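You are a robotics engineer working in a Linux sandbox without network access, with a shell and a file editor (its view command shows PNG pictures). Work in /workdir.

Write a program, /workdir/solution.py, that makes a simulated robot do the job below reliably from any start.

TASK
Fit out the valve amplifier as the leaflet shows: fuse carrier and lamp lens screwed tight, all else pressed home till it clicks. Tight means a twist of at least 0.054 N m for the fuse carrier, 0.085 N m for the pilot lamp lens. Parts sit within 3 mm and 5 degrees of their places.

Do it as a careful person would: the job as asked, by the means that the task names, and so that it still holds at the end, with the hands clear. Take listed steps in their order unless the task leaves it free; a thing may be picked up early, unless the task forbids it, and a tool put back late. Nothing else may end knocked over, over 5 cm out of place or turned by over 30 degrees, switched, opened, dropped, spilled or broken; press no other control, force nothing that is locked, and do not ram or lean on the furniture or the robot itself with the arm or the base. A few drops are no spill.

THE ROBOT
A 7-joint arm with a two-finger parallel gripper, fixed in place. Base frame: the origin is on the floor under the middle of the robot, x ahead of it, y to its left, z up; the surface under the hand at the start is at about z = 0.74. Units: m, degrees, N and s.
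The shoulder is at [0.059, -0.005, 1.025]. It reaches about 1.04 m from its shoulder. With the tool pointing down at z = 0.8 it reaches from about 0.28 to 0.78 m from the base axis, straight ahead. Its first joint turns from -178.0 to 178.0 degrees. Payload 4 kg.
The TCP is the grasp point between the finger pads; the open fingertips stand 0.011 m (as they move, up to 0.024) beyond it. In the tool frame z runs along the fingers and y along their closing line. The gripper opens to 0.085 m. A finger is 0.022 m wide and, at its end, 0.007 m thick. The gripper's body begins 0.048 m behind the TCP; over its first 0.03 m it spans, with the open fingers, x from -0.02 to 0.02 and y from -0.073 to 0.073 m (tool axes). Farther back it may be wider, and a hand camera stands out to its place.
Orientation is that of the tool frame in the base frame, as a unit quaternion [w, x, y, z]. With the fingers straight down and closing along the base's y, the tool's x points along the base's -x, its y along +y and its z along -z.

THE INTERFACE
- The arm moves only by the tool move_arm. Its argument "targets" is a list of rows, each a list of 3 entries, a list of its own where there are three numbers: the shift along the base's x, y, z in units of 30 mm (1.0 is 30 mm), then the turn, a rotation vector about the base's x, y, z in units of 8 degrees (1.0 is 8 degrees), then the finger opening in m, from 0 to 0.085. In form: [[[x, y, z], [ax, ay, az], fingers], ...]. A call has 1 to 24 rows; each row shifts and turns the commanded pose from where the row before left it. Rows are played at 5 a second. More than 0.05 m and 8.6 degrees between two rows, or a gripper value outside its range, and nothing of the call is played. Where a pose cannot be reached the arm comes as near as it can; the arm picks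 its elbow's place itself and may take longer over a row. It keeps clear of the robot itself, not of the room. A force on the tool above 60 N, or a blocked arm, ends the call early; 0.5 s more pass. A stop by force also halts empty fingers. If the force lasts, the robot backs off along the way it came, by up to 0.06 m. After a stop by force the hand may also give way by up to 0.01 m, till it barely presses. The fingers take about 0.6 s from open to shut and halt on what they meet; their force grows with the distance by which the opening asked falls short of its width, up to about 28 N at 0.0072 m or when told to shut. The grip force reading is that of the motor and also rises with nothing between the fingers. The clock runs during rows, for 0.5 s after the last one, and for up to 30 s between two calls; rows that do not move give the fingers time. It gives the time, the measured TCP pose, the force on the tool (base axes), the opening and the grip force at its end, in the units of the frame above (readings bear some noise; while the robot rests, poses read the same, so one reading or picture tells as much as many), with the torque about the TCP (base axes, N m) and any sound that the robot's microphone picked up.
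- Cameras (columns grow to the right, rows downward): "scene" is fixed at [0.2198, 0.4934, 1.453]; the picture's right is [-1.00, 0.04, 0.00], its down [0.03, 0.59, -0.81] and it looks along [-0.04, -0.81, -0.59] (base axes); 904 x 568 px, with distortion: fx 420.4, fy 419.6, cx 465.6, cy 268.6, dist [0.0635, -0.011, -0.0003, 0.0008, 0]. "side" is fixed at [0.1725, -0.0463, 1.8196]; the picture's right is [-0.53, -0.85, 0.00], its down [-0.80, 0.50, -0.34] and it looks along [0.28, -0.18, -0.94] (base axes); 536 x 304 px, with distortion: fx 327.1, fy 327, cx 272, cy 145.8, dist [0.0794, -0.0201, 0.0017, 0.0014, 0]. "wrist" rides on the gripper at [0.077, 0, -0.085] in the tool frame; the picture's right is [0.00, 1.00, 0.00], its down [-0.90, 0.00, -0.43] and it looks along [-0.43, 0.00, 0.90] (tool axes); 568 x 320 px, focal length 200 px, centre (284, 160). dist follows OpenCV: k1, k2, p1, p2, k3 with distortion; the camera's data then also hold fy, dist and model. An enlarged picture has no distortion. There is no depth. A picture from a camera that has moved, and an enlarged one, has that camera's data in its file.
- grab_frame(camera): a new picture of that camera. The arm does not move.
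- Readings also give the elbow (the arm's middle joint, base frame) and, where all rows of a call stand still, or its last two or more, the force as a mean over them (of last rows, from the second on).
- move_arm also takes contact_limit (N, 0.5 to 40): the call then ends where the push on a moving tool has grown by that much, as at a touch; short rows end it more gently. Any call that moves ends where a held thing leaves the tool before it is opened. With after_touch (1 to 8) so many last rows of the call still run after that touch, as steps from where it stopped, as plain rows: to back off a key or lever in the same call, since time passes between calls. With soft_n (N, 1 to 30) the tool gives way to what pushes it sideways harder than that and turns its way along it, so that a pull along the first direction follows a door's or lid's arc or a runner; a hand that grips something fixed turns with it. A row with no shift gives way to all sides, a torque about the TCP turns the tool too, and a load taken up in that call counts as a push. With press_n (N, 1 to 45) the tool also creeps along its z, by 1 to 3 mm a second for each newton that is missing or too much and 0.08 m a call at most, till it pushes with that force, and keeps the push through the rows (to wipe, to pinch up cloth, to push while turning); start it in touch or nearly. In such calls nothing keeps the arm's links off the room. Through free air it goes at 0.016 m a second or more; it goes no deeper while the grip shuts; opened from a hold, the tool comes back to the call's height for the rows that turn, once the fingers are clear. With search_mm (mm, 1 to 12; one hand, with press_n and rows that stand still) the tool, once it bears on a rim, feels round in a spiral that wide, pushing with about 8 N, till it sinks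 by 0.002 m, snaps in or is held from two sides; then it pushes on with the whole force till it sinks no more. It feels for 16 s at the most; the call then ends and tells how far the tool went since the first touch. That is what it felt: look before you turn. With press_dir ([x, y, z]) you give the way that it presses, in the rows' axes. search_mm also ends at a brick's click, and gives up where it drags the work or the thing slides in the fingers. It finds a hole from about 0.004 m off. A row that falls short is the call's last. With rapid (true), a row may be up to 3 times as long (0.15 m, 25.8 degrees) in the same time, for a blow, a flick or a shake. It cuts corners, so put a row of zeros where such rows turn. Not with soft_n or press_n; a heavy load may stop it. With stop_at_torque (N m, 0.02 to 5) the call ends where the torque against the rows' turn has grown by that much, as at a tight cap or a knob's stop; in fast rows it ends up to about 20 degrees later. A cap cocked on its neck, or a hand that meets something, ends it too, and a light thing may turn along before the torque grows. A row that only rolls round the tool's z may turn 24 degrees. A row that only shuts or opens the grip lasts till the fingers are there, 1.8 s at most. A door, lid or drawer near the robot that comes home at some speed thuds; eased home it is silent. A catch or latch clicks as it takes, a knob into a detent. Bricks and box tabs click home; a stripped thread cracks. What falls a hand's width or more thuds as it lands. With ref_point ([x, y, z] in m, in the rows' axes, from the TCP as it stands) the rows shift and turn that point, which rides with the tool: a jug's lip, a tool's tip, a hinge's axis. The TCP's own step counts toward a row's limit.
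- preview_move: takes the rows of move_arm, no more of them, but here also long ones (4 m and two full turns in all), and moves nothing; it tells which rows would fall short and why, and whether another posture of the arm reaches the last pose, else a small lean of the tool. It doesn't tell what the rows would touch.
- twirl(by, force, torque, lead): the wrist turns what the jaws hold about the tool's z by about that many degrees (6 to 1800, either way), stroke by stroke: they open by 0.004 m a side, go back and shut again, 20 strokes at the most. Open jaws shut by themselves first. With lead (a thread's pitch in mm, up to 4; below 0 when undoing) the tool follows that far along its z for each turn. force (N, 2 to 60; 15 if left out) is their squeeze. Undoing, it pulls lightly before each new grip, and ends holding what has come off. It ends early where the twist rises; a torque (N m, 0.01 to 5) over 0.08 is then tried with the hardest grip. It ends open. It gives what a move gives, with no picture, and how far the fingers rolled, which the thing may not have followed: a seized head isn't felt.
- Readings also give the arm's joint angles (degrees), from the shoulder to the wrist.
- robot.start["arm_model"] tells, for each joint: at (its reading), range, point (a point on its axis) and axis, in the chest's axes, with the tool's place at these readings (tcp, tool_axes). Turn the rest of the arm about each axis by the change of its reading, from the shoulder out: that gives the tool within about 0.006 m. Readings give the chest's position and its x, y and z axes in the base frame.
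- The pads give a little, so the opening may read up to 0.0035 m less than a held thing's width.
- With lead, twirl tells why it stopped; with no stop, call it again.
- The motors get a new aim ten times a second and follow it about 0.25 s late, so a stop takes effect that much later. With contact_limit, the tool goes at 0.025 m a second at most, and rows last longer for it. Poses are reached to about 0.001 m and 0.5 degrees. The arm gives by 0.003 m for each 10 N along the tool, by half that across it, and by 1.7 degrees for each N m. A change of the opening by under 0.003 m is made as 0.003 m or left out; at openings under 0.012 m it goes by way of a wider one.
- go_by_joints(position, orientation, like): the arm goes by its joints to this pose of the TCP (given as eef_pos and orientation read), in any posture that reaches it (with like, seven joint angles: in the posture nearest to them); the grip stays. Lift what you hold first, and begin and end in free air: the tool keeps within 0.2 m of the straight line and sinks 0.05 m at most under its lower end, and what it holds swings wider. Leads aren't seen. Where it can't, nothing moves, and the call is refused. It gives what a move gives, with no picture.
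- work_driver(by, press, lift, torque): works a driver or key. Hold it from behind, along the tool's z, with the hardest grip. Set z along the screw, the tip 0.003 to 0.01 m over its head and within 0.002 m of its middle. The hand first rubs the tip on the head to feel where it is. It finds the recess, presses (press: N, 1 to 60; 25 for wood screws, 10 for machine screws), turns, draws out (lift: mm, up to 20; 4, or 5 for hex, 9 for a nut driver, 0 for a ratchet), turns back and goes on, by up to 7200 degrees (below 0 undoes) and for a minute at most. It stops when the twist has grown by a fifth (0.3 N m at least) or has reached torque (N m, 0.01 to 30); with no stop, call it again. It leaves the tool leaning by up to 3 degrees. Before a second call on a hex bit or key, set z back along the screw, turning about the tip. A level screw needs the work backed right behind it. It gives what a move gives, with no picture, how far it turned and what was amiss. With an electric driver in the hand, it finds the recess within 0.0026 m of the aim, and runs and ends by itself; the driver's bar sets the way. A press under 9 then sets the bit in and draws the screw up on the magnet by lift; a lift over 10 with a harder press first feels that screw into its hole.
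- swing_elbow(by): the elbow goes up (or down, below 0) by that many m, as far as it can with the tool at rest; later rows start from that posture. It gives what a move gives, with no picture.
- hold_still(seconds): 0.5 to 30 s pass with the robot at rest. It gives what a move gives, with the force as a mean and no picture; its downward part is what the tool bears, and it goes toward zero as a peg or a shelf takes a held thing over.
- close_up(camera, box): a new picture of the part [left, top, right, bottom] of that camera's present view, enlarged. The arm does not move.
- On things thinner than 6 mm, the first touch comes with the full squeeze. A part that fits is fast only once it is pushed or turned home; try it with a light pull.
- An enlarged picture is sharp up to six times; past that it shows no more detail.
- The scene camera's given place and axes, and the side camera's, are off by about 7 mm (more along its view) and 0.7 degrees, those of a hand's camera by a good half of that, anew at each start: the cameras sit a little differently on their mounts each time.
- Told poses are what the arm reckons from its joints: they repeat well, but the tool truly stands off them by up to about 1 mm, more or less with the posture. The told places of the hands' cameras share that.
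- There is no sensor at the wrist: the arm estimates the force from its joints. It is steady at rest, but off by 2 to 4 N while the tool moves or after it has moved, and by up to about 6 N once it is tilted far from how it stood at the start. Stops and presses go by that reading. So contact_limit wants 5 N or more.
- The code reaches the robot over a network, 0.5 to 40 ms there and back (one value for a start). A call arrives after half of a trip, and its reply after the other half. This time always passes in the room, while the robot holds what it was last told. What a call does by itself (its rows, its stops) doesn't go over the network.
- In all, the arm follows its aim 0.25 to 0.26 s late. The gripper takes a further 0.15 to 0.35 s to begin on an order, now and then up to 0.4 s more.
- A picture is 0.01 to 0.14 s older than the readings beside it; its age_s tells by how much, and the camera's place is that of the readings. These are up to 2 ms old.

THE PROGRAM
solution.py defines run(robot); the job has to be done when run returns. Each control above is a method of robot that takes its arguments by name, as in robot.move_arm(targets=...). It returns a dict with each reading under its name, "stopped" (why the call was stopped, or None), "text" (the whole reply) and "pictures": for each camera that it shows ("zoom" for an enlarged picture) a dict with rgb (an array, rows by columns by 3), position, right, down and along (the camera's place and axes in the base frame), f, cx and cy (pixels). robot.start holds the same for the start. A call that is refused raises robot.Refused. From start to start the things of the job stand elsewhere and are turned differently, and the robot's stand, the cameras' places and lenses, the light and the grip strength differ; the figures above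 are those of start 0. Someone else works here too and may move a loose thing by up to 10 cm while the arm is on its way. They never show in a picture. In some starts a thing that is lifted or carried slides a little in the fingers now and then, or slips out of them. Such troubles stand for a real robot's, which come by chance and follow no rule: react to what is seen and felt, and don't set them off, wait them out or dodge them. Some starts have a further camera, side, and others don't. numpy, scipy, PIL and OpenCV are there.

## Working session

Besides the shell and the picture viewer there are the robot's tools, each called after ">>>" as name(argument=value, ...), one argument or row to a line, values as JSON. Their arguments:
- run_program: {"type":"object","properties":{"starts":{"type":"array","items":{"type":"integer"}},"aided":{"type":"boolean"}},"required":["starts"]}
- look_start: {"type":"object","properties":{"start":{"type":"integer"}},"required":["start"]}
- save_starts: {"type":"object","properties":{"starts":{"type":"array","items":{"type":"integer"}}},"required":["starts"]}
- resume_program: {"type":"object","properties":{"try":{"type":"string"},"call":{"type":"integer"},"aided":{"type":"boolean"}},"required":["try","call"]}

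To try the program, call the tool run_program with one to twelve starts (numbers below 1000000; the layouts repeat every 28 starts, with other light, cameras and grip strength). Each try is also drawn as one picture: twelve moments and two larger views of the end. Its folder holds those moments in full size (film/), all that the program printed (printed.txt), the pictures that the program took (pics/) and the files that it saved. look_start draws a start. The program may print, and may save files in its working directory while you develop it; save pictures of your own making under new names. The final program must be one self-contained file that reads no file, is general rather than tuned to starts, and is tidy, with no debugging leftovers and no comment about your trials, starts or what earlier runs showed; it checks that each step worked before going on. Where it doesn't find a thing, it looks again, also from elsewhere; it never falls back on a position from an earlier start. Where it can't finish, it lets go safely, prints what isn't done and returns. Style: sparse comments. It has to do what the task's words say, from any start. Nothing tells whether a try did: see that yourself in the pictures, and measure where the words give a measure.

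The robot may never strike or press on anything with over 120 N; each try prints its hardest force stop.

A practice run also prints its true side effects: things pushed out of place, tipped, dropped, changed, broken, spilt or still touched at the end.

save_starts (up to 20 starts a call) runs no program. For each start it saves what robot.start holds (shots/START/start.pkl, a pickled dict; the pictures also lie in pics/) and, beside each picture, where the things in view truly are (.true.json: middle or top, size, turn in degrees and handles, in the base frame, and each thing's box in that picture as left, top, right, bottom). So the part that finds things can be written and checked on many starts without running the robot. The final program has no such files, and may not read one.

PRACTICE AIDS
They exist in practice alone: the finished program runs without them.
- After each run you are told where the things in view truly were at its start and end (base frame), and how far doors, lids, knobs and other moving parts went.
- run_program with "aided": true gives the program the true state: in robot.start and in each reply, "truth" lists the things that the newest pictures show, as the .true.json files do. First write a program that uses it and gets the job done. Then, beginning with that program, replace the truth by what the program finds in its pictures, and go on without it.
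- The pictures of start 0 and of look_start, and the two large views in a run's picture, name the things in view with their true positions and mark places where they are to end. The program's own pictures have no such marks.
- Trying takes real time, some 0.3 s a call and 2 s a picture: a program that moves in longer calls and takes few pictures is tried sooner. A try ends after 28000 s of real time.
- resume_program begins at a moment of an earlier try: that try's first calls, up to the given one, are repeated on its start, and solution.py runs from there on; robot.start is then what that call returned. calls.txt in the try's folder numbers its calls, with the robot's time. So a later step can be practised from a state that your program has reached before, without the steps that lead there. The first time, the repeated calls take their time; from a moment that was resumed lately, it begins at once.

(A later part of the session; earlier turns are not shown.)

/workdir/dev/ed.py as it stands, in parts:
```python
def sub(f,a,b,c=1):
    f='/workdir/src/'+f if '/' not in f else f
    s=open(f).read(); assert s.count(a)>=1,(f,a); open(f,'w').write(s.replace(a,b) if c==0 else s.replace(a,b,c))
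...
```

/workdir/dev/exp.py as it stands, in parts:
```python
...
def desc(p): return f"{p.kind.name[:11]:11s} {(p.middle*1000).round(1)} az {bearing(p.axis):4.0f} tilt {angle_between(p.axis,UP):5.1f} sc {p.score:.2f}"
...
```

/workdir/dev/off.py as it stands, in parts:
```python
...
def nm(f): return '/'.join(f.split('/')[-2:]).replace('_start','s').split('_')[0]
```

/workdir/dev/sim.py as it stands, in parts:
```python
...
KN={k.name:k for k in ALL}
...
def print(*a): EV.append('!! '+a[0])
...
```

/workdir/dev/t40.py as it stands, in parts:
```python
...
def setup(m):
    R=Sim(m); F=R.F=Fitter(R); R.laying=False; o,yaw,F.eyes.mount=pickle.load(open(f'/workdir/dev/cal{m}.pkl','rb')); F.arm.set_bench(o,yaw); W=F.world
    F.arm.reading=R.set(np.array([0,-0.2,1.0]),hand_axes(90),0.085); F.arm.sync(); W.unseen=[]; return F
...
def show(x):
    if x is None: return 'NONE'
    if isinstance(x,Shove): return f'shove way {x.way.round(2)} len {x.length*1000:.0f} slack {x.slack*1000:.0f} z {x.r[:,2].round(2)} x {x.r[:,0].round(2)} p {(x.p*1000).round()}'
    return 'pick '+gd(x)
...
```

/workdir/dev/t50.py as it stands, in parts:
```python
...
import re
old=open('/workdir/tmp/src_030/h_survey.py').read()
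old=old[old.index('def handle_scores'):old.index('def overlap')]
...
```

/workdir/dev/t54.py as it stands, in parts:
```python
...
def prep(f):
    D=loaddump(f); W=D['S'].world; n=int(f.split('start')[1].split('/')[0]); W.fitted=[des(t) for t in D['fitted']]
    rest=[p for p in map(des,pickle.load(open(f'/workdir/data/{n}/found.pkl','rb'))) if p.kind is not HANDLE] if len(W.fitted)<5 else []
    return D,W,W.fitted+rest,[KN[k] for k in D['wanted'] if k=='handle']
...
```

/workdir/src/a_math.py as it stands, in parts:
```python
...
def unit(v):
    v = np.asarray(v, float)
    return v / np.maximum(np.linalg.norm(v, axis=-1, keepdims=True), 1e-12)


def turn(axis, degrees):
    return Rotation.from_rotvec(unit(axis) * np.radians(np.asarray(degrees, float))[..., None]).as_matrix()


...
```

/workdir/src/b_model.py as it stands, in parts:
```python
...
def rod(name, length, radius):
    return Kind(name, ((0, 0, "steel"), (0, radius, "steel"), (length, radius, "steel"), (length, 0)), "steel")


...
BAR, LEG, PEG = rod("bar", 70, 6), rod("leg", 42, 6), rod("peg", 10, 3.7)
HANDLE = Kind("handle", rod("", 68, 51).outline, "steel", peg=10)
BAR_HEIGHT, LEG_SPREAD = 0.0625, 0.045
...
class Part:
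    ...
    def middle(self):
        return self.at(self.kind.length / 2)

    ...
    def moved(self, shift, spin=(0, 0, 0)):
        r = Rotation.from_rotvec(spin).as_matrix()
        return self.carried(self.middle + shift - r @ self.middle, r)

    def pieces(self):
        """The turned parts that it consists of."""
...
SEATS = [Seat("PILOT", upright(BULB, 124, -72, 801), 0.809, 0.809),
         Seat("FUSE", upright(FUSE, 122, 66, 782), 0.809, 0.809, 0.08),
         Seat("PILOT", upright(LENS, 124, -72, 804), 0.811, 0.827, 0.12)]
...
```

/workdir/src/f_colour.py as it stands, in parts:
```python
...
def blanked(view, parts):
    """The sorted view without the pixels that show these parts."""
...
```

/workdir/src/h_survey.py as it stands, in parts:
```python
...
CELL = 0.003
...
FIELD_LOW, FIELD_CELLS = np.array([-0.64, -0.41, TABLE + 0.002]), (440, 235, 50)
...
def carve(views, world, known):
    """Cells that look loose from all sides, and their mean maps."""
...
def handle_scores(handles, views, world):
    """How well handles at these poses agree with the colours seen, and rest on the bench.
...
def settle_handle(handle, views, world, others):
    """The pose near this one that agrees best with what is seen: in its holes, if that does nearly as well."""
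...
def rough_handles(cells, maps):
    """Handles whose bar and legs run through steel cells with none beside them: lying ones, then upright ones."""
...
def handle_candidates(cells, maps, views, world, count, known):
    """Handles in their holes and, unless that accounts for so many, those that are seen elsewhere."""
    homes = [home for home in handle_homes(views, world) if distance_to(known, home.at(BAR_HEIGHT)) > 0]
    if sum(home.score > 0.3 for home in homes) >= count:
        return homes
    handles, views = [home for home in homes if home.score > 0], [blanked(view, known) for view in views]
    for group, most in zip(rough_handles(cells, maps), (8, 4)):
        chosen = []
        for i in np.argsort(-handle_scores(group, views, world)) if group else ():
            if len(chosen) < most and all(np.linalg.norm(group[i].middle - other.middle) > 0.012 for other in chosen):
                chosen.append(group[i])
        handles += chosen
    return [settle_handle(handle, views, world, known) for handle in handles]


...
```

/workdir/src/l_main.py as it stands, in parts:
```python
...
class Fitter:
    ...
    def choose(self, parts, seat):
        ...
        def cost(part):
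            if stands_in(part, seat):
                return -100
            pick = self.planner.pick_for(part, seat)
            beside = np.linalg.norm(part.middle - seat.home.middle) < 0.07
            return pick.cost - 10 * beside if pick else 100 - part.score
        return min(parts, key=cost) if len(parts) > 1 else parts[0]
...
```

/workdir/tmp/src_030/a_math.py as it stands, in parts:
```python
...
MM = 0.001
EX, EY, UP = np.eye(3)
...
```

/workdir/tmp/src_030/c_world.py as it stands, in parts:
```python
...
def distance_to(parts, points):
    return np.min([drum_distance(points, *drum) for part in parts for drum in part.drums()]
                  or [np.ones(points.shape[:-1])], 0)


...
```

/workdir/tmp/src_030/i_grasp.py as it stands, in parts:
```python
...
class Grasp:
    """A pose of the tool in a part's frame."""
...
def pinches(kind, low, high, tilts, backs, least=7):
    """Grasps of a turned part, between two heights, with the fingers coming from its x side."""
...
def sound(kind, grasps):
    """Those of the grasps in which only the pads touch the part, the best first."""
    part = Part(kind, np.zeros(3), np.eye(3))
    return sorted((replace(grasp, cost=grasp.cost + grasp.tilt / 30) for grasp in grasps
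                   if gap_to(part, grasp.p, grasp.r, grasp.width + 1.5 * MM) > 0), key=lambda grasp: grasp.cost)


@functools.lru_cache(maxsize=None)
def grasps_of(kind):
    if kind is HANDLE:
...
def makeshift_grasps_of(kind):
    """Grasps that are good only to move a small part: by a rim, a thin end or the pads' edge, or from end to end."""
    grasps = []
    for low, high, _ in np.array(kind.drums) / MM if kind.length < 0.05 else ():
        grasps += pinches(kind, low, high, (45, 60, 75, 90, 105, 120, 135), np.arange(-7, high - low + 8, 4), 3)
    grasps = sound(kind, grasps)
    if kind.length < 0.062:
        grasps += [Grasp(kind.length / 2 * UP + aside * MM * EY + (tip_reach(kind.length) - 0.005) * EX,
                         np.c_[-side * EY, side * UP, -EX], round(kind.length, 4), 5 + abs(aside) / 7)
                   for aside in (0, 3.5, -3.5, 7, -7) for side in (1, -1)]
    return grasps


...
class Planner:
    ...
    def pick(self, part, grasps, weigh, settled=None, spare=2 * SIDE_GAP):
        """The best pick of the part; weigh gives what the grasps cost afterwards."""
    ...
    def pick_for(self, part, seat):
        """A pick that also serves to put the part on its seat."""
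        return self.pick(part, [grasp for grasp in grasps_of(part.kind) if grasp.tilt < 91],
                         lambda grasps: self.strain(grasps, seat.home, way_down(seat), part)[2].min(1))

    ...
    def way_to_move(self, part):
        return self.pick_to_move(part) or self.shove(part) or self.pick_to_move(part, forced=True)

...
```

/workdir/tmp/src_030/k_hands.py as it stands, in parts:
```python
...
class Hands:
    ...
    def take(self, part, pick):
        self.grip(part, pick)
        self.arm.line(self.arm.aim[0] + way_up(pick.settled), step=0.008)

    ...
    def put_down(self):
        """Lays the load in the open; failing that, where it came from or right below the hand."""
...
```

View /workdir/tmp/a.png

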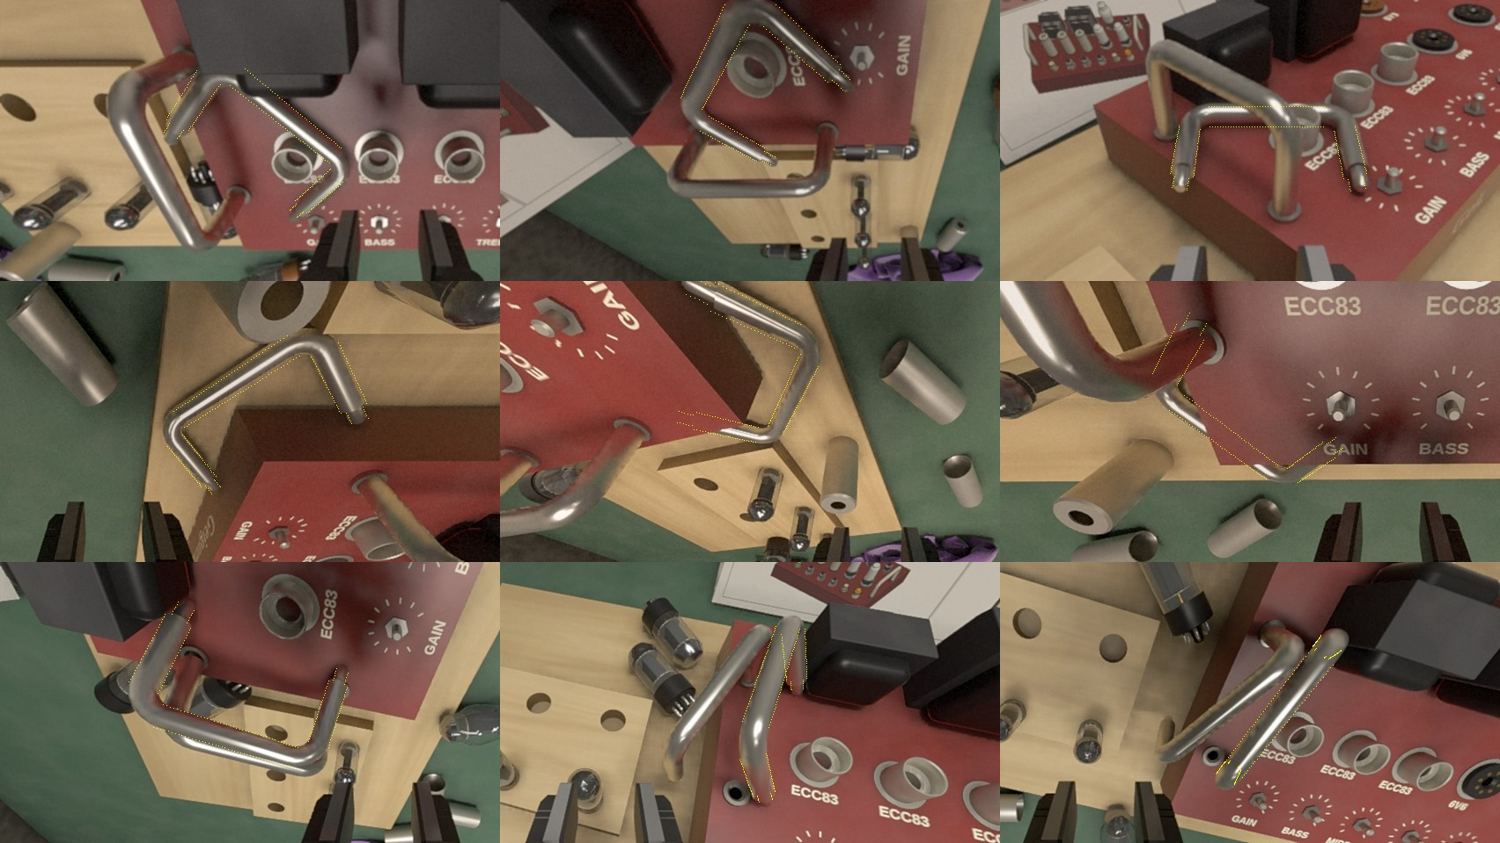

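```bash
cd /workdir && cat src/k_hands.py; grep -n "HANDLE\|^BAR\|^LEG" src/b_model.py; cat dev/off.py; cat dev/t56.py
```

```text
# ---------------------------------------------------------------- handling a part

TOUCH, PROBE, MOST_PUSH = 6, 10, 36  # N
STIFFNESS = 1.5 / MM


def squared(load):
    """A part in the tool frame, as the shutting fingers centre it."""
    across = load.frame[:, 1] if load.kind is HANDLE else load.axis
    endwise = abs(across[1]) > 0.7
    load = load.moved(np.zeros(3), np.cross(across, unit(across * (EY if endwise else 1 - EY))))
    if load.kind is HANDLE:
        return load.moved(-load.at(BAR_HEIGHT)[1] * EY)
    y = EX if endwise else EY
    return replace(load, frame=np.c_[np.cross(y, load.axis), y, load.axis]).moved(-load.middle[1] * EY)


class Hands:
    """Takes parts up, puts them down, presses and screws them."""

    def __init__(self, scout, planner):
        self.scout, self.planner = scout, planner
        self.arm, self.world, self.mover = planner.arm, planner.world, planner.mover
        self.idle_force = np.zeros(3)
        self.source = None

    @property
    def held(self):
        return self.arm.load.carried(self.arm.p, self.arm.r)

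    @property
    def grasp(self):
        load = self.arm.load
        return Grasp(-load.foot @ load.frame, load.frame.T, round(self.arm.width, 4))

    def grip(self, part, pick):
        arm, name = self.arm, part.kind.name
        arm.fingers(pick.opening)
        self.planner.failed.append(pick)
        if not self.mover.travel(pick.start, pick.r, rest=2):
            raise Trouble(f"no way to the {name}")
        self.scout.confirm(part)
        arm.line(pick.p, pick.r, step=0.008, contact_limit=8, rest=0)
        if np.linalg.norm(arm.p - pick.p) > 0.003:
            arm.line(pick.start)
            raise Trouble(f"something is in the way of the {name}")
        arm.fingers(0)
        if abs(arm.width - pick.grasp.width) > 0.0035:
            arm.fingers(pick.opening)
            arm.line(pick.start)
            raise Lost(f"the fingers missed the {name}")
        self.planner.failed.pop()
        self.world.loose.remove(part)
        self.source, arm.load = pick, squared(pick.settled.seen_from(arm.p, arm.r))

    def take(self, part, pick):
        self.grip(part, pick)
        self.arm.line(self.arm.aim[0] + way_up(pick.settled), step=0.008)

    def shove(self, part, shove):
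        """Slides a part along the ground; gives it as it should lie then."""
        arm, name = self.arm, part.kind.name
        arm.fingers(0)
        self.planner.failed.append(shove)
        if not self.mover.travel(shove.p + 0.03 * UP, shove.r, rest=2):
            raise Trouble(f"no way to the {name}")
        arm.line(shove.p, shove.r, step=0.006, contact_limit=TOUCH, rest=0)
        if np.linalg.norm(arm.p - shove.p) < 0.003:
            arm.line(shove.p + (shove.slack + shove.length) * shove.way, shove.r, step=0.004, contact_limit=8)
        slid = max((arm.p - shove.p) @ shove.way - shove.slack, 0)
        arm.line(shove.p + slid * shove.way + (arm.p[2] - shove.p[2]) * UP, shove.r)
        moved = self.world.loose[self.world.loose.index(part)] = part.moved(slid * shove.way)
        if slid < shove.length / 2:
            raise Trouble(f"the {name} does not slide")
        self.planner.failed.pop()
        return moved

    def hover(self, grasp, target, lift, without=None):
        """Brings the hand to over the target; gives the tool's pose at the target."""
        arm = self.arm
        for _, p, r in self.planner.places(grasp, target, lift, without)[:8]:
            leaves = not grasp.width or self.planner.way_out(p, r, grasp.width + 2 * SIDE_GAP, target, 0) is not None
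            if leaves and self.mover.travel(p + lift, r, rest=2):
                self.idle_force, arm.snapped = arm.force, False
                return p, r
        raise Trouble(f"no way to the seat of the {target.kind.name}")

    def ease(self):
        """Takes the push off."""
        self.arm.line(self.arm.p + 0.5 * MM * UP, self.arm.r)

    def let_go(self):
        """Opens and draws back; gives the part as it was left."""
        arm, part = self.arm, self.held
        self.ease()
        arm.load = None
        for spare, least in ((0.014, LEAST_GAP), (0.009, LEAST_GAP), (2 * SIDE_GAP, LEAST_GAP), (2 * SIDE_GAP, -MM)):
            opening = min(arm.width + spare, FULL_OPEN)
            away = self.planner.way_out(arm.p, arm.r, opening, part, least)
            if away is not None:
                break
        self.world.loose.append(part)
        arm.fingers(opening)
        arm.play([STILL] * 2)
        arm.line(arm.p - 0.04 * arm.r[:, 2] if away is None else away, step=0.012)
        return part

    def lower(self, p, r):
        """Lets the load down at this pose of the tool, if there is a way to it."""
        if not self.mover.travel(p + 0.018 * UP, r):
            return None
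        self.arm.line(p - 0.008 * UP, r, step=0.004, contact_limit=TOUCH)
        return self.let_fall()

    def let_fall(self):
        """Lets go of a part that touches the ground; a slanting one then comes to lie."""
        part = self.let_go()
        slope = np.arcsin(part.axis[2].clip(-1, 1))
        if 0.15 < abs(slope) < 1.1:
            skin = part.skin()
            pivot = skin[skin[:, 2].argmin()]
            r = turn(np.cross(UP, part.axis), np.degrees(slope))
            part = part.carried(pivot - r @ pivot, r)
            part = self.world.loose[-1] = part.moved((max(pivot[2], TABLE) - part.skin()[:, 2].min()) * UP)
        return part

    def put_down(self):
        """Lays the load in the open; failing that, where it came from or right below the hand."""
        arm = self.arm
        for p, r in [*self.planner.lay_downs(self.grasp)[:12], (self.source.p, self.source.r)]:
            part = self.lower(p, r)
            if part:
                return part
        arm.line(arm.p + (TABLE - 0.005 - self.held.skin()[:, 2].min()) * UP, step=0.004, contact_limit=TOUCH)
        return self.let_fall()

    def push(self, p, most):
        """Pushes down step by step till it clicks, the force is that much or the tool is well past the point.

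        The arm yields sideways as it pushes; each step takes that back, so that it stays over the point.
        """
        arm = self.arm
        for _ in range(45):
            force = arm.force - self.idle_force
            if arm.snapped or arm.p[2] < p[2] - 0.003 or force[2] > most:
                break
            drift = (arm.p - p - force / STIFFNESS) * [1, 1, 0] * (force[2] > 2)
            arm.play([(-0.5 * drift.clip(-0.003, 0.003) - 2 * MM * UP, np.zeros(3)), STILL])

    def feel_round(self):
        """Feels round on a rim for the hole; tells whether the load seems to have found it."""
        arm, before = self.arm, self.arm.p[2]
        self.ease()
        ended = arm.play([STILL] * 4, press_n=PROBE, press_dir=(-UP).tolist(), search_mm=6)
        if not ended:  # only a stop brings the commanded pose back to the measured one
            arm.play([(-0.005 * UP, np.zeros(3))] * 6, contact_limit=TOUCH)
        return "bears again" in (ended or "") or arm.p[2] < before - 2.6 * MM

    def insert(self, seat):
        """Sets the load into its seat and, unless it is to be screwed, presses it home."""
        arm = self.arm
        p, r = self.hover(self.grasp, seat.home, way_down(seat))
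        mouth = p[2] + 0.6 * (seat.rim - seat.home.foot[2]) + 1.3 * MM
        arm.line(p - MM * UP, r, step=0.005, contact_limit=TOUCH, rest=0)
        touched, planned = arm.p[2], p
        self.push(p, PROBE)
        entered = arm.p[2] < max(touched - MM, mouth)
        for searched in (False, True):
            if entered and not seat.torque:
                self.push(p, MOST_PUSH)
            if arm.snapped:
                return arm.learn(planned)
            if arm.p[2] < (mouth if seat.torque else p[2] + 0.003):
                return
            if not searched:
                entered = self.feel_round()
                if seat.home.kind.length < 0.05:
                    p = np.r_[arm.p[:2], p[2]]
        self.ease()
        arm.line(np.r_[arm.p[:2], max(p[2], arm.p[2] - 0.005)] + way_down(seat), step=0.008)
        raise Trouble("it does not find its way in")

    def press_on(self, part, seat):
        """Presses a part that stands in its seat home with the shut fingertips."""
        arm, kind = self.arm, seat.home.kind
        arm.line(arm.p + 0.02 * UP)
        arm.fingers(0)
        top = BAR_HEIGHT + BAR.radius if kind is HANDLE else kind.length
        tip = Grasp(top * UP - tip_reach(0) * hand_axes(0, 4)[:, 2], hand_axes(0, 4), 0)
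        p, r = self.hover(tip, seat.home, (part.foot[2] - seat.home.foot[2] + 0.02) * UP, part)
        arm.line(p, r, step=0.005, contact_limit=TOUCH, rest=0)
        self.push(p, MOST_PUSH)
        home = arm.snapped or abs(arm.p[2] - p[2]) < 1.2 * MM
        self.ease()
        arm.line(p + 0.03 * UP, r)
        if not home:
            raise Trouble("it does not click home")

    def regrip(self, part):
        """Takes a part that stands in its seat from straight above."""
        upright = [grasp for grasp in grasps_of(part.kind) if grasp.tilt < 6]
        pick = self.planner.pick(part, upright, lambda grasps: np.zeros(len(grasps)))
        if pick is None:
            raise Trouble("no room to turn it")
        self.grip(part, pick)
        self.idle_force = self.arm.force

    def screw(self, seat):
        """Turns the load home till the wrist feels the torque."""
        arm, rolled = self.arm, 0
        self.push(arm.p - 2 * MM * UP, 4)
        for _ in range(3):
            reply = arm.call("twirl", by=900, force=25, torque=seat.torque, lead=1.0)
            arm.opening = arm.width
            rolled += abs(reply["fingers rolled"])
            if "rose to the torque" in reply["text"]:
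                break
        else:
            raise Trouble("it does not get tight")
        if rolled < 500 and self.held.foot[2] > seat.home.foot[2] + 1.5 * MM:
            arm.call("twirl", by=-rolled - 120, force=25, lead=-1.0)
            arm.fingers(0)
            raise Trouble("it sticks on its thread")


98:BAR, LEG, PEG = rod("bar", 70, 6), rod("leg", 42, 6), rod("peg", 10, 3.7)
99:HANDLE = Kind("handle", rod("", 68, 51).outline, "steel", peg=10)
100:BAR_HEIGHT, LEG_SPREAD = 0.0625, 0.045
101:HANDLE_BALLS = np.array([(0, y, z, 3.7 if z < 10 else 6) for z in (3.7, 16, 25, 34, 43, 52) for y in (-45, 45)]
140:        if self.kind is not HANDLE:
144:                   for kind, z in ((LEG, HANDLE.peg), (PEG, 0))]
171:HOLDERS += [upright(HANDLE, x, 20, 758) for x in (250, 310)]
201:SEATS += [Seat(side + " grommets", upright(HANDLE, x, 0, 796), 0.806, 0.806)
exec(open('/workdir/dev/exp.py').read())
import os
from PIL import Image
KN={k.name:k for k in ALL}
def des(t): return Part(KN[t[0]],*t[1:])
def mkview(s):
    v=View.__new__(View); v.picture=s; v.rgb=s['rgb']; v.focal=np.array([s['f'],s.get('fy',s['f'])]); v.centre=np.array([s['cx'],s['cy']])-0.5
    v.dist=s.get('dist'); v.at=s['at']; v.axes=s['axes']; v.hand=s.get('hand'); return v
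def loaddump(f):
    D=pickle.load(open(f,'rb')); W=World(); W.unseen=[]
    D['V']=[sort_pixels(mkview(s),W,D['cast']) for s in D['views']]
    S=Scout.__new__(Scout); S.world=W; S.cast=D['cast']; D['S']=S
    if 'part' in D: D['P']=des(D['part']); W.loose=[D['P']]+[des(t) for t in D.get('others',[])]
    return D
def dumps(pat,kind): return sorted(glob.glob(f'/workdir/runs/{pat}*/*_{kind}.pkl'))
def nm(f): return '/'.join(f.split('/')[-2:]).replace('_start','s').split('_')[0]
__name__='x'; exec(open('/workdir/dev/t54.py').read())
FS=[sorted(glob.glob(f'/workdir/runs/032_start{n}/*_survey.pkl'))[0] for n in (1,2,4,8,10,12)]+['/workdir/runs/031_start13/015_survey.pkl','/workdir/runs/018_start33/092_survey.pkl']
FS+=[f'/workdir/runs/{x}_survey.pkl' for x in ('032_start1/005','032_start4/004','032_start8/004','032_start12/005','032_start8/009','032_start12/010','032_start4/009','032_start1/010')]
for f in FS[int(sys.argv[1])::2]:
    D,W,known,wanted=prep(f); V=D['V']; W.fitted=[next((s.home for s in SEATS if s.home.kind is p.kind and np.linalg.norm(s.home.foot-p.foot)<.01),p) for p in W.fitted]
    cells,maps=carve(V,W,known); free=np.flatnonzero(~(maps[:,0]-maps[:,1:].sum(1)>0.6)); t=time.time()
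    C=handle_candidates(cells[free],maps[free],V,W,len(wanted),known); C=[p for p in C if all(overlap(p,k)<0.005 for k in known)]; print('--',nm(f),len(wanted),round(time.time()-t))
    S=[]
    for b in sorted(C,key=lambda b:-b.score):
        if len(S)<len(wanted)+1 and all(overlap(b,x)<.005 for x in S): S.append(b); print('  ',desc(b)[11:])
```

```bash
cd /workdir && grep -l "state" dev/t*.py | tr '\n' ' '; echo; cat dev/sim.py | head -40; sed -n 118,165p src/b_model.py; cat dev/t54.py | head -12
```

```text
dev/t19.py dev/t28.py dev/t40.py dev/t42.py dev/t43.py dev/t44.py dev/t45.py dev/t46.py dev/t47.py 
"""kinematic dry run: python3 dev/sim.py '[(parts layout, stand layout, seed)]'"""
exec(open('/workdir/dev/exp.py').read())
KN={k.name:k for k in ALL}
def gd(k): return f"tilt {k.grasp.tilt:3.0f} cam{'+' if k.grasp.r[2,0]>0 else '-'} w {k.grasp.width*1000:.0f} open {k.opening*1000:.0f} lean {angle_between(k.r[:,2],-UP):3.0f} cost {k.cost:.1f}"
class Sim:
    Refused=KeyError
    def __init__(s,n): s.start=start_of(n); s.rd={k:v for k,v in s.start.items() if k!='pictures'}; s.t=0; s.gw=0.001
    def set(s,p,r,w):
        A=s.F.arm; q,room=A.kin.inverse(p,r,s.rd['joint angles'][4])
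        if room<-14: q,room=A.kin.inverse(p,r)
        s.rd=dict(s.rd,eef_pos=(A.origin+A.axes@p).tolist(),orientation=np.roll(Rotation.from_matrix(A.axes@r).as_quat(),1).tolist(),width=w,stopped=None,text='')
        s.rd['joint angles']=list(q); s.rd['fingers rolled']=700; return s.rd
    def move_arm(s,targets,**k):
        A=s.F.arm; p,r=A.p,A.r
        for sh,sp,w in targets:
            p=p+np.array(sh)@A.axes*0.03; r=Rotation.from_rotvec(np.array(sp)@A.axes*8,degrees=True).as_matrix()@r; s.t+=0.2
            if 'contact_limit' in k and A.load is not None and s.laying:
                p[2]+=max(0,TABLE-A.load.carried(p,r).skin()[:,2].min())
            s.set(p,r,w or s.gw)
        return s.rd
    def swing_elbow(s,by): return s.rd
    def twirl(s,**k): return dict(s.rd,text='rose to the torque')
def patch(cls,name,g):
    f=getattr(cls,name); setattr(cls,name,lambda s,*a,**k:g(f,s,*a,**k))
EV=[]
def ex(f,s,part):
    side=bearing(part.axis) if abs(part.axis[2])<0.9 else 0
    for sd in (side,45),(side+(90 if abs(side)>90 else -90),40),(side+180,45): s.eyes.go_and_see(part.middle,slant(*sd),0.2,0.07,part)
    for seat in SEATS:
        if stands_in(part,seat): return part
    return part
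patch(Scout,'follow_chassis',lambda *a:None); patch(Scout,'examine',ex); patch(Scout,'confirm',lambda *a:None); patch(Scout,'survey',lambda *a:None); patch(Eyes,'wrist',lambda *a,**k:None)
if hasattr(Scout,'in_hand'): patch(Scout,'in_hand',lambda *a:None)
def grip(f,s,part,pick):
    s.arm.robot.gw=pick.grasp.width
    if pick.cost>5 or '-v' in sys.argv: EV.append(f'grip {desc(part)[:-8]} {gd(pick)}')
    return f(s,part,pick)
patch(Hands,'grip',grip)
def push(f,s,*a): s.arm.snapped=True
patch(Hands,'push',push)
        return self.frame[:, 2]

    @property
    def middle(self):
        return self.at(self.kind.length / 2)

    def at(self, height):
        return self.foot + np.asarray(height)[..., None] * self.axis

    def carried(self, p, r):
        """The part as it lies when the frame that it is given in takes that pose."""
        return Part(self.kind, p + r @ self.foot, r @ self.frame, self.score)

    def seen_from(self, p, r):
        return self.carried(-p @ r, r.T)

    def moved(self, shift, spin=(0, 0, 0)):
        r = Rotation.from_rotvec(spin).as_matrix()
        return self.carried(self.middle + shift - r @ self.middle, r)

    def pieces(self):
        """The turned parts that it consists of."""
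        if self.kind is not HANDLE:
            return [self]
        pieces = [Part.about(BAR, BAR_HEIGHT * UP, EY)]
        pieces += [Part(kind, np.array([0, y, z]), np.eye(3)) for y in (-LEG_SPREAD, LEG_SPREAD)
                   for kind, z in ((LEG, HANDLE.peg), (PEG, 0))]
        return [piece.carried(self.foot, self.frame) for piece in pieces]

    def drums(self):
        stretch = {BAR: 0.016}
        return [(piece.at((a + b) / 2), piece.axis, (b - a) / 2 + stretch.get(piece.kind, 0), radius)
                for piece in self.pieces() for a, b, radius in piece.kind.drums]

    def skin(self, spacing=0.005):
        """Points on its surface."""
        points = []
        for piece in self.pieces():
            kind = piece.kind
            heights = np.r_[kind.heights + 1e-6, kind.heights - 1e-6, np.arange(0, kind.length, spacing)]
            heights = np.unique(heights.clip(0, kind.length))
            ring = heading(np.arange(0, 360, 30)) @ piece.frame.T
            points.append(piece.at(heights)[:, None] + kind.radius_at(heights)[:, None, None] * ring)
        return np.vstack(points).reshape(-1, 3)


def upright(kind, x, y, z):
    return Part(kind, np.array([x, y, z]) * MM, np.eye(3))
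"""handle search on drop surveys, with all else known"""
exec(open('/workdir/dev/off.py').read())
def prep(f):
    D=loaddump(f); W=D['S'].world; n=int(f.split('start')[1].split('/')[0]); W.fitted=[des(t) for t in D['fitted']]
    rest=[p for p in map(des,pickle.load(open(f'/workdir/data/{n}/found.pkl','rb'))) if p.kind is not HANDLE] if len(W.fitted)<5 else []
    return D,W,W.fitted+rest,[KN[k] for k in D['wanted'] if k=='handle']
if __name__=='__main__':
  for n in (1,2,4,8,10,12):
    f=sorted(glob.glob(f'/workdir/runs/032_start{n}/*_survey.pkl'))[0]; D,W,known,wanted=prep(f); V=D['V']
    cells,maps=carve(V,W,known); free=np.flatnonzero(~(maps[:,0]-maps[:,1:].sum(1)>0.6))
    print('--',n,len(free))
    for b in sorted(candidates(BAR,cells[free],maps[free],V,W,2),key=lambda b:-b.score)[:5]: print('  ',desc(b),region_score(BAR,b.middle[None],b.axis[None],V).round(2))
```

```bash
cd /workdir && cat dev/t47.py | head -20; cat dev/ed.py; python3 - <<'EOF'
import re
p='/workdir/src/i_grasp.py'; s=open(p).read()
old=s[s.index("@functools.lru_cache(maxsize=None)\ndef grasps_of"):s.index("    grasps = []\n    for low, high, _ in")]
new='''def round_rod(rod, rolls, tilts, backs):
    """Grasps of one of a handle's rods, with the fingers coming from so many degrees round it."""
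    return [Grasp(rod.foot + frame @ grasp.p, frame @ grasp.r, grasp.width, grasp.cost)
            for grasp in pinches(rod.kind, 0, rod.kind.length / MM, tilts, backs)
            for frame in rod.frame @ turn(UP, rolls)]


@functools.lru_cache(maxsize=None)
def grasps_of(kind):
    if kind is HANDLE:
        bar = Part(BAR, BAR_HEIGHT * UP - BAR.length / 2 * EY, np.c_[UP, EX, EY])
        grasps = round_rod(bar, np.arange(-90, 91, 15), (90, 70, 50), (35,))
    else:
        tilts, backs = (0, 4, 15, 30, 45, 60, 75, 90, 110, 130, 145), (2, 5, 8, 11, 15, 18, 21, 29)
        grasps = [grasp for low, high in kind.grips for grasp in pinches(kind, low, high, tilts, backs)]
    return sound(kind, grasps)


@functools.lru_cache(maxsize=None)
def makeshift_grasps_of(kind):
    """Grasps that are good only to move a part: by a rim, a thin end, a leg or the pads' edge, or from end to end."""
    if kind is HANDLE:
        bar, leg = Part(kind, np.zeros(3), np.eye(3)).pieces()[:2]
        rolls = np.arange(0, 360, 15)
        return sound(kind, round_rod(bar, rolls, (90, 60), (12, 23, 47, 58))
                     + round_rod(leg, rolls, (60, 90, 120), (12, 22, 32)))
'''
s=s.replace(old,new); open(p,'w').write(s)
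p='/workdir/src/k_hands.py'; s=open(p).read()
old=s[s.index("    across = load.frame[:, 1] if"):s.index("    y = EX if endwise")]
new='''    held = np.argmin([distance_to([piece], np.zeros(3)) for piece in load.pieces()])
    across = load.pieces()[held].axis
    endwise = abs(across[1]) > 0.7
    load = load.moved(np.zeros(3), np.cross(across, unit(across * (EY if endwise else 1 - EY))))
    if load.kind is HANDLE:
        return load.moved(-load.pieces()[held].middle[1] * EY)
'''
s=s.replace(old,new); open(p,'w').write(s)
p='/workdir/src/l_main.py'; s=open(p).read()
s=s.replace("return pick.cost - 10 * beside if pick else 100 - part.score","return (pick.cost if pick else 40 - part.score) - 50 * beside")
open(p,'w').write(s)
EOF
grep -n "def distance_to" -A16 src/*.py | cut -d- -f3- | head -24
```

```text
"""dry run: fuse on its cap"""
import sys; ARG2=sys.argv[1:]; sys.argv=sys.argv[:1]
src=open('/workdir/dev/t40.py').read(); import builtins; exec(src[:src.index('if not ARG')].replace('from builtins import print',''))
P=builtins.print
for kind in (FUSE,):
  for m,xy in ((0,(0.2,-0.2)),(2,(0.3,-0.12)),(6,(-0.1,-0.25))):
    F=setup(m); W=F.world; seat=state(F,kind); F.open_seats=SEATS[SEATS.index(seat):]; F.stale=False
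    W.loose=[p for p in W.loose if p.kind is not kind]
    b=Part.about(kind,np.array([*xy,0]),-UP,0.3); b=b.moved((0.83-b.skin()[:,2].min())*UP)
    while W.distance(b.skin()).min()>0.0003: b=b.moved(-0.5*MM*UP)
    W.loose.append(b)
    P('pick_for',F.planner.pick_for(b,seat)); w=F.planner.way_to_move(b); P(show(w))
    F.hands.take(b,w); g=F.hands.grasp; P('grasp tilt',g.tilt, 'held',desc(F.hands.held))
    L=F.planner.lay_downs(g); P(len(L))
    b=F.hands.put_down(); P(desc(b))
def sub(f,a,b,c=1):
    f='/workdir/src/'+f if '/' not in f else f
    s=open(f).read(); assert s.count(a)>=1,(f,a); open(f,'w').write(s.replace(a,b) if c==0 else s.replace(a,b,c))
def between(f,a,b,new):
    f='/workdir/src/'+f if '/' not in f else f
    s=open(f).read(); i=s.index(a); j=s.index(b,i) if b else len(s); open(f,'w').write(s[:i]+new+s[j:])
src/c_world.py:42:def distance_to(parts, points):
    return np.min([drum_distance(points, *drum) for part in parts for drum in part.drums()]
                  or [np.ones(points.shape[:-1])], 0)


def box(ranges):
    low, high = np.reshape(ranges, (3, 2)).T * MM
    return (low + high) / 2, (high - low) / 2, np.eye(3)


UNSEEN = [box((-650, -150, -400, 400, 740, 855)), box((-700, 700, -400, 400, 740, 825))]  # where parts may stand


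class World:
    """Boxes and cylinders, with the distance to them."""

    def __init__(self):
```

```bash
cd /workdir && sed -n 1,14p dev/t40.py | cut -c1-220; cat > dev/t57.py <<'EOF'
"""dry run: handles dropped all round"""
import sys; ARG2=sys.argv[1:]; sys.argv=sys.argv[:1]
src=open('/workdir/dev/t40.py').read(); import builtins; exec(src[:src.index('if not ARG')].replace('from builtins import print',''))
P=builtins.print
def des(t): return Part(KN[t[0]],*t[1:])
for n in (1,12):
    S=pickle.load(open(f'/workdir/runs/033_start{n}/state18.pkl','rb'))
    F=setup(n); W=F.world; W.loose=[des(t) for t in S['loose']]; W.fitted=[SEATS[17].home]; F.open_seats=[SEATS[18]]
    b=next(p for p in W.loose if p.kind is HANDLE); P(desc(b)); t=time.time()
    P(len(grasps_of(HANDLE)),len(makeshift_grasps_of(HANDLE)),round(time.time()-t,1)); t=time.time()
    w=F.planner.way_to_move(b); P(show(w),round(time.time()-t,1))
    if w:
        F.hands.take(b,w); P('grasp',(w.grasp.p*1e3).round(),'held',desc(F.hands.held)); b=F.hands.put_down(); P(desc(b))
        P(show(F.planner.pick_for(b,SEATS[18])))
EOF
python3 dev/t57.py 2>&1 | tail -20
```

```text
"""coverage of awkward places"""
import sys; ARG=sys.argv[1:]; sys.argv=sys.argv[:1]
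__name__='x'; exec(open('/workdir/dev/sim.py').read()); from builtins import print
def setup(m):
    R=Sim(m); F=R.F=Fitter(R); R.laying=False; o,yaw,F.eyes.mount=pickle.load(open(f'/workdir/dev/cal{m}.pkl','rb')); F.arm.set_bench(o,yaw); W=F.world
    F.arm.reading=R.set(np.array([0,-0.2,1.0]),hand_axes(90),0.085); F.arm.sync(); W.unseen=[]; return F
def state(F,kind):
    W=F.world; i=next(i for i,s in enumerate(SEATS) if s.home.kind is kind)
    W.fitted=[s.home for s in SEATS[:i]]; W.loose=[h for h in HOLDERS if h.kind is HANDLE]
    if i<14: W.loose+=[upright(RECTIFIER,-324,6,755.5)]
    if i<8: W.loose+=[upright(SMALL,x,-64,762) for x in(-258,-324,-390)]
    return SEATS[i]
def show(x):
    if x is None: return 'NONE'
handle      [-142.5   -0.6  810.9] az   45 tilt  90.7 sc 0.27
312 1980 0.6
NONE 0.7
handle      [-177.9  -97.4  764.6] az -138 tilt 100.1 sc 0.36
312 1980 0.0
pick tilt  60 cam+ w 12 open 23 lean  40 cost 4.4 0.5
grasp [ 18. -45.  40.] held handle      [-177.9  -97.4  772.6] az -138 tilt 100.1 sc 0.36
handle      [ 350.  -287.2  746. ] az   90 tilt  90.0 sc 0.36
pick tilt  90 cam- w 12 open 23 lean  40 cost 6.3
```

```bash
cd /workdir && sed -i 's/W.fitted=\[SEATS\[17\].home\]/W.fitted=[]/; s/for n in (1,12)/for n in (1,)/' dev/t57.py && python3 dev/t57.py 2>&1 | tail -6; cat > dev/t58.py <<'EOF'
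__name__='x'; exec(open('/workdir/dev/t54.py').read())
for f in ('/workdir/runs/033_start13/004_survey.pkl','/workdir/runs/033_start13/005_survey.pkl','/workdir/runs/031_start13/015_survey.pkl'):
    D,W,known,wanted=prep(f); V=D['V']
    for kn in (known,W.fitted):
        cells,maps=carve(V,W,kn); free=np.flatnonzero(~(maps[:,0]-maps[:,1:].sum(1)>0.6)); t=time.time()
        C=handle_candidates(cells[free],maps[free],V,W,len(wanted),kn); print('--',nm(f),len(wanted),len(kn),round(time.time()-t))
        for b in sorted(C,key=lambda b:-b.score)[:3]: print('  ',desc(b)[11:])
EOF
python3 dev/t58.py; cat dev/t53.py
```

```text
handle      [-142.5   -0.6  810.9] az   45 tilt  90.7 sc 0.27
312 1980 0.6
pick tilt  90 cam+ w 12 open 28 lean   1 cost 4.5 0.4
grasp [ 21. -45.  30.] held handle      [-142.5   -0.6  818.9] az   45 tilt  90.7 sc 0.27
handle      [ -50. -230.  746.] az   90 tilt  90.0 sc 0.27
pick tilt  90 cam- w 12 open 23 lean  20 cost 5.8
-- 033s13/004 2 17 4
    [310.  20. 792.] az    0 tilt   0.0 sc 0.45
    [310.  20. 792.] az    0 tilt   0.0 sc 0.45
    [310.  20. 792.] az    0 tilt   0.0 sc 0.45
-- 033s13/004 2 0 19
    [310.  20. 792.] az    0 tilt   0.0 sc 0.45
    [310.  20. 792.] az    0 tilt   0.0 sc 0.45
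    [310.  20. 792.] az    0 tilt   0.0 sc 0.45
-- 033s13/005 2 17 7
    [310.  20. 792.] az    0 tilt   0.0 sc 0.43
    [310.  20. 792.] az    0 tilt   0.0 sc 0.43
    [310.  20. 792.] az    0 tilt   0.0 sc 0.43
-- 033s13/005 2 0 15
    [310.  20. 792.] az    0 tilt   0.0 sc 0.43
    [310.  20. 792.] az    0 tilt   0.0 sc 0.43
    [310.  20. 792.] az    0 tilt   0.0 sc 0.43
-- 031s13/015 1 18 13
    [-198.   -10.4  791.5] az  -24 tilt  42.0 sc 0.43
    [-197.1   -9.4  790.9] az  -26 tilt  40.7 sc 0.38
    [-193.9   -6.4  789.5] az  -31 tilt  35.3 sc 0.31
-- 031s13/015 1 1 24
    [-198.2  -10.5  791.5] az  -24 tilt  42.7 sc 0.37
    [-193.9   -6.4  789.5] az  -31 tilt  35.3 sc 0.28
    [-192.8  -17.9  785.8] az  -35 tilt  27.9 sc 0.22
exec(open('/workdir/dev/off.py').read())
rows=[]
for a in sys.argv[1:]:
    n,x=a.split(':'); f=sorted(glob.glob(f'/workdir/runs/{n}/*_survey.pkl'))[0]; c=np.array([float(x),0.02,0.79])
    D=loaddump(f); ims=[]
    V=[v for v in D['V'] if v.inside(v.project(c),30) and (c-v.at)@v.axes[:,2]>0]
    for v in sorted(V,key=lambda v:np.linalg.norm(v.at-c))[:3]:
        im=overlay(v,[]); x,y=v.project(c); h=0.11*v.focal[0]/np.linalg.norm(v.at-c)
        ims.append(np.array(Image.fromarray(im).crop((x-h,y-h*.9,x+h,y+h*.9)).resize((280,252),Image.LANCZOS)))
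    rows.append(np.hstack(ims))
Image.fromarray(np.vstack([np.hstack(rows[i:i+2]) for i in range(0,len(rows),2)])).save('/workdir/tmp/a.png')
```

```bash
cd /workdir && python3 dev/t53.py 033_start13:-0.18 031_start13:-0.18 && cat > dev/t59.py <<'EOF'
__name__='x'; exec(open('/workdir/dev/t54.py').read())
for f in ('/workdir/runs/033_start13/004_survey.pkl','/workdir/runs/033_start13/005_survey.pkl'):
    D,W,known,wanted=prep(f); V=D['V']
    cells,maps=carve(V,W,known); free=np.flatnonzero(~(maps[:,0]-maps[:,1:].sum(1)>0.6)); t=time.time()
    P=FIELD_LOW+CELL*cells[free]; near=(np.abs(P-[-0.18,0,0.83])<[0.05,0.07,0.05]).all(1); print(nm(f),near.sum(), (maps[free][near].mean(0)).round(2))
    VB=[blanked(v,known) for v in V]
    for g in rough_handles(cells[free],maps[free]):
        s=handle_scores(g,VB,W); n=[i for i,h in enumerate(g) if np.linalg.norm(h.middle-[-0.18,0,0.82])<0.04]
        print(' group',len(g),'near',len(n),'best',np.sort(s)[::-1][:3].round(2))
        for i in sorted(n,key=lambda i:-s[i])[:3]: print('    ',desc(g[i])[11:],round(s[i],2),i,(s>s[i]).sum(),'->',desc(settle_handle(g[i],VB,W,known))[11:])
EOF
python3 dev/t59.py
```

```text
033s13/004 3851 [0.75 0.49 0.26 0.  ]
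 group 1500 near 19 best [-0.02 -0.02 -0.07]
      [-200.4   -2.   832.9] az  -64 tilt  36.0 sc 0.00 -0.07 1470 2 ->  [-200.3   -8.9  819.1] az  -16 tilt  16.6 sc 0.28
      [-194.9    5.   837.9] az  -85 tilt  50.7 sc 0.00 -0.2 614 3 ->  [-187.2   -1.4  823. ] az -120 tilt  15.5 sc 0.42
      [-206.4    2.6  828.1] az  -51 tilt  48.4 sc 0.00 -0.24 1146 7 ->  [-186.6    0.   822.7] az -121 tilt  11.7 sc 0.46
 group 1500 near 40 best [0.33 0.33 0.33]
      [-174.5  -12.2  825.4] az  150 tilt  30.5 sc 0.00 0.24 895 75 ->  [-176.3   -3.1  825.8] az -176 tilt  27.1 sc 0.30
      [-175.2    3.   827.6] az -157 tilt  26.8 sc 0.00 0.24 992 86 ->  [-176.4    6.6  829. ] az -153 tilt  25.3 sc 0.29
      [-174.5  -12.2  825.4] az  150 tilt  30.5 sc 0.00 0.23 896 87 ->  [-177.1   -6.4  825.3] az -177 tilt  28.5 sc 0.32
033s13/005 2691 [0.76 0.44 0.28 0.  ]
 group 1500 near 18 best [0.24 0.24 0.19]
      [-165.6   -2.8  843.6] az  170 tilt  49.7 sc 0.00 -0.01 1070 10 ->  [-166.3   -3.4  833.5] az  168 tilt  47.5 sc 0.19
      [-166.4  -16.   847.1] az  169 tilt  71.7 sc 0.00 -0.15 1001 29 ->  [-164.1  -18.2  847.1] az  172 tilt  79.8 sc -0.07
      [-159.9   -6.9  840.1] az  162 tilt  63.1 sc 0.00 -0.22 200 35 ->  [-160.5    1.4  843. ] az  172 tilt  59.3 sc -0.03
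 group 1500 near 290 best [0.34 0.34 0.34]
      [-202.2  -13.4  825.4] az  -30 tilt  14.5 sc 0.00 0.25 65 122 ->  [-187.1   -0.8  823.5] az -119 tilt  10.7 sc 0.48
      [-202.2  -13.4  825.4] az  -30 tilt  14.5 sc 0.00 0.25 66 123 ->  [-187.1   -0.7  823.3] az -118 tilt  10.7 sc 0.49
      [-180.5  -18.2  825.4] az  150 tilt  30.5 sc 0.00 0.25 1150 124 ->  [-179.6  -14.4  825. ] az  173 tilt  28.2 sc 0.30
```

View /workdir/tmp/a.png

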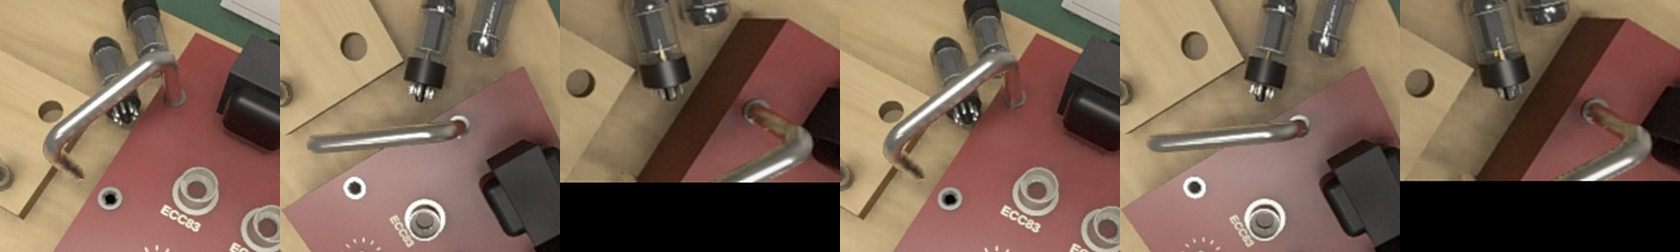

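```bash
cd /workdir && python3 - <<'EOF'
exec(open('dev/ed.py').read())
sub('h_survey.py','''    if sum(home.score > 0.3 for home in homes) >= count:
        return homes
''','''    sure = [home for home in homes if home.score > 0.3]
    if len(sure) >= count:
        return homes
    left = distance_to(sure, FIELD_LOW + CELL * cells) > 0.008
''')
sub('h_survey.py','zip(rough_handles(cells, maps), (8, 4))','zip(rough_handles(cells[left], maps[left]), (8, 5))')
EOF
sed -i 's/for kn in (known,W.fitted)/for kn in (known,)/' dev/t58.py; python3 dev/t58.py; python3 - <<'EOF'
exec(open('/workdir/dev/exp.py').read())
print([len(g) for g in rough_handles(np.zeros((0,3),int),np.zeros((0,4)))])
print([len(g) for g in rough_handles(np.array([[10,10,10]]),np.ones((1,4)))])
EOF
(OMP_NUM_THREADS=1 python3 dev/t56.py 0 > tmp/a.txt 2>&1 &  OMP_NUM_THREADS=1 python3 dev/t56.py 1 > tmp/b.txt 2>&1; wait); cat tmp/a.txt tmp/b.txt | cut -c1-70
```

```text
-- 033s13/004 2 17 12
    [310.  20. 792.] az    0 tilt   0.0 sc 0.45
    [-192.7   -0.5  822.9] az  -81 tilt  16.8 sc 0.37
    [-177.1   -6.3  825.2] az -178 tilt  27.8 sc 0.31
-- 033s13/005 2 17 19
    [-187.1   -0.8  823.5] az -119 tilt  10.7 sc 0.48
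    [310.  20. 792.] az    0 tilt   0.0 sc 0.43
    [-176.3   -5.6  826.6] az  174 tilt  27.4 sc 0.34
-- 031s13/015 1 18 13
    [-198.   -10.4  791.5] az  -24 tilt  42.0 sc 0.43
    [-197.1   -9.4  790.9] az  -26 tilt  40.7 sc 0.38
    [-193.9   -6.4  789.5] az  -31 tilt  35.3 sc 0.31
[0, 0]
[1500, 1500]
-- 032s1/004 2 18
    [310.  20. 792.] az    0 tilt   0.0 sc 0.46
    [-135.3   -6.2  809.5] az   44 tilt  89.9 sc 0.20
    [-137.5   -2.4  837.1] az  167 tilt  19.9 sc 0.14
-- 032s4/003 2 23
    [314.5  20.  792.4] az   -1 tilt   9.8 sc 0.39
    [280.   20.  781.3] az   -1 tilt  68.2 sc 0.34
-- 032s10/007 1 17
    [348.9  17.5 791.7] az   -8 tilt  72.8 sc 0.44
    [-191.1   -7.3  821.8] az   20 tilt  33.8 sc 0.08
-- 031s13/015 1 15
    [-192.7  -17.9  785.8] az  -35 tilt  27.8 sc 0.26
    [-171.4   20.1  857.2] az -119 tilt  90.8 sc 0.07
-- 032s1/005 2 21
    [310.  20. 792.] az    0 tilt   0.0 sc 0.43
    [-137.5   -9.1  809.9] az   44 tilt  90.2 sc 0.24
    [-93.2 -16.5 856.2] az   85 tilt 174.9 sc 0.07
-- 032s8/004 2 7
    [310.  20. 792.] az    0 tilt   0.0 sc 0.43
    [217.9  28.2 769.1] az -180 tilt 110.7 sc 0.28
    [-50.9 -12.3 869. ] az  153 tilt  43.2 sc -0.03
-- 032s8/009 1 11
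    [217.8  28.2 769.5] az -179 tilt 110.9 sc 0.29
    [-174.9   26.1  850. ] az  -94 tilt   4.3 sc 0.11
-- 032s4/009 1 11
    [282.3  20.3 774.3] az   -0 tilt  89.6 sc 0.36
    [-175.7  -10.4  846.8] az   -7 tilt  15.6 sc 0.03
-- 032s2/007 1 15
    [349.2  32.3 784.3] az   17 tilt  75.1 sc 0.42
    [-148.3    7.1  850.2] az -178 tilt  38.1 sc 0.11
-- 032s8/003 2 5
    [310.  20. 792.] az    0 tilt   0.0 sc 0.44
    [218.   28.2 769.5] az -180 tilt 110.4 sc 0.25
    [-251.8 -203.4  762.5] az  112 tilt  29.1 sc -0.27
-- 032s12/004 2 12
    [310.  20. 792.] az    0 tilt   0.0 sc 0.44
    [-188.1  -11.9  794.1] az  -91 tilt  69.4 sc 0.28
    [-158.5  -37.8  798.6] az -180 tilt  34.3 sc -0.01
-- 018s33/092 1 14
    [-187.3  -41.9  793.1] az -111 tilt  73.4 sc 0.29
    [-147.1   22.6  900.8] az  148 tilt 158.7 sc 0.11
-- 032s4/004 2 30
    [314.9  20.1 793.4] az   -2 tilt   9.1 sc 0.43
    [279.3  20.3 782.8] az   -0 tilt  71.3 sc 0.38
-- 032s12/005 2 12
    [310.  20. 792.] az    0 tilt   0.0 sc 0.44
    [-188.7  -12.   795. ] az  -91 tilt  69.7 sc 0.34
    [-94.2  -6.2 867.2] az   -6 tilt  18.6 sc 0.06
-- 032s12/010 1 4
    [-132.6  -10.1  873.2] az   90 tilt  26.0 sc 0.17
    [-161.1   -7.7  868.8] az  119 tilt  26.4 sc 0.04
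-- 032s1/010 1 16
    [-135.4   -6.3  809.7] az   43 tilt  90.5 sc 0.22
    [-159.4   19.1  896.5] az  -70 tilt 174.3 sc 0.12
```

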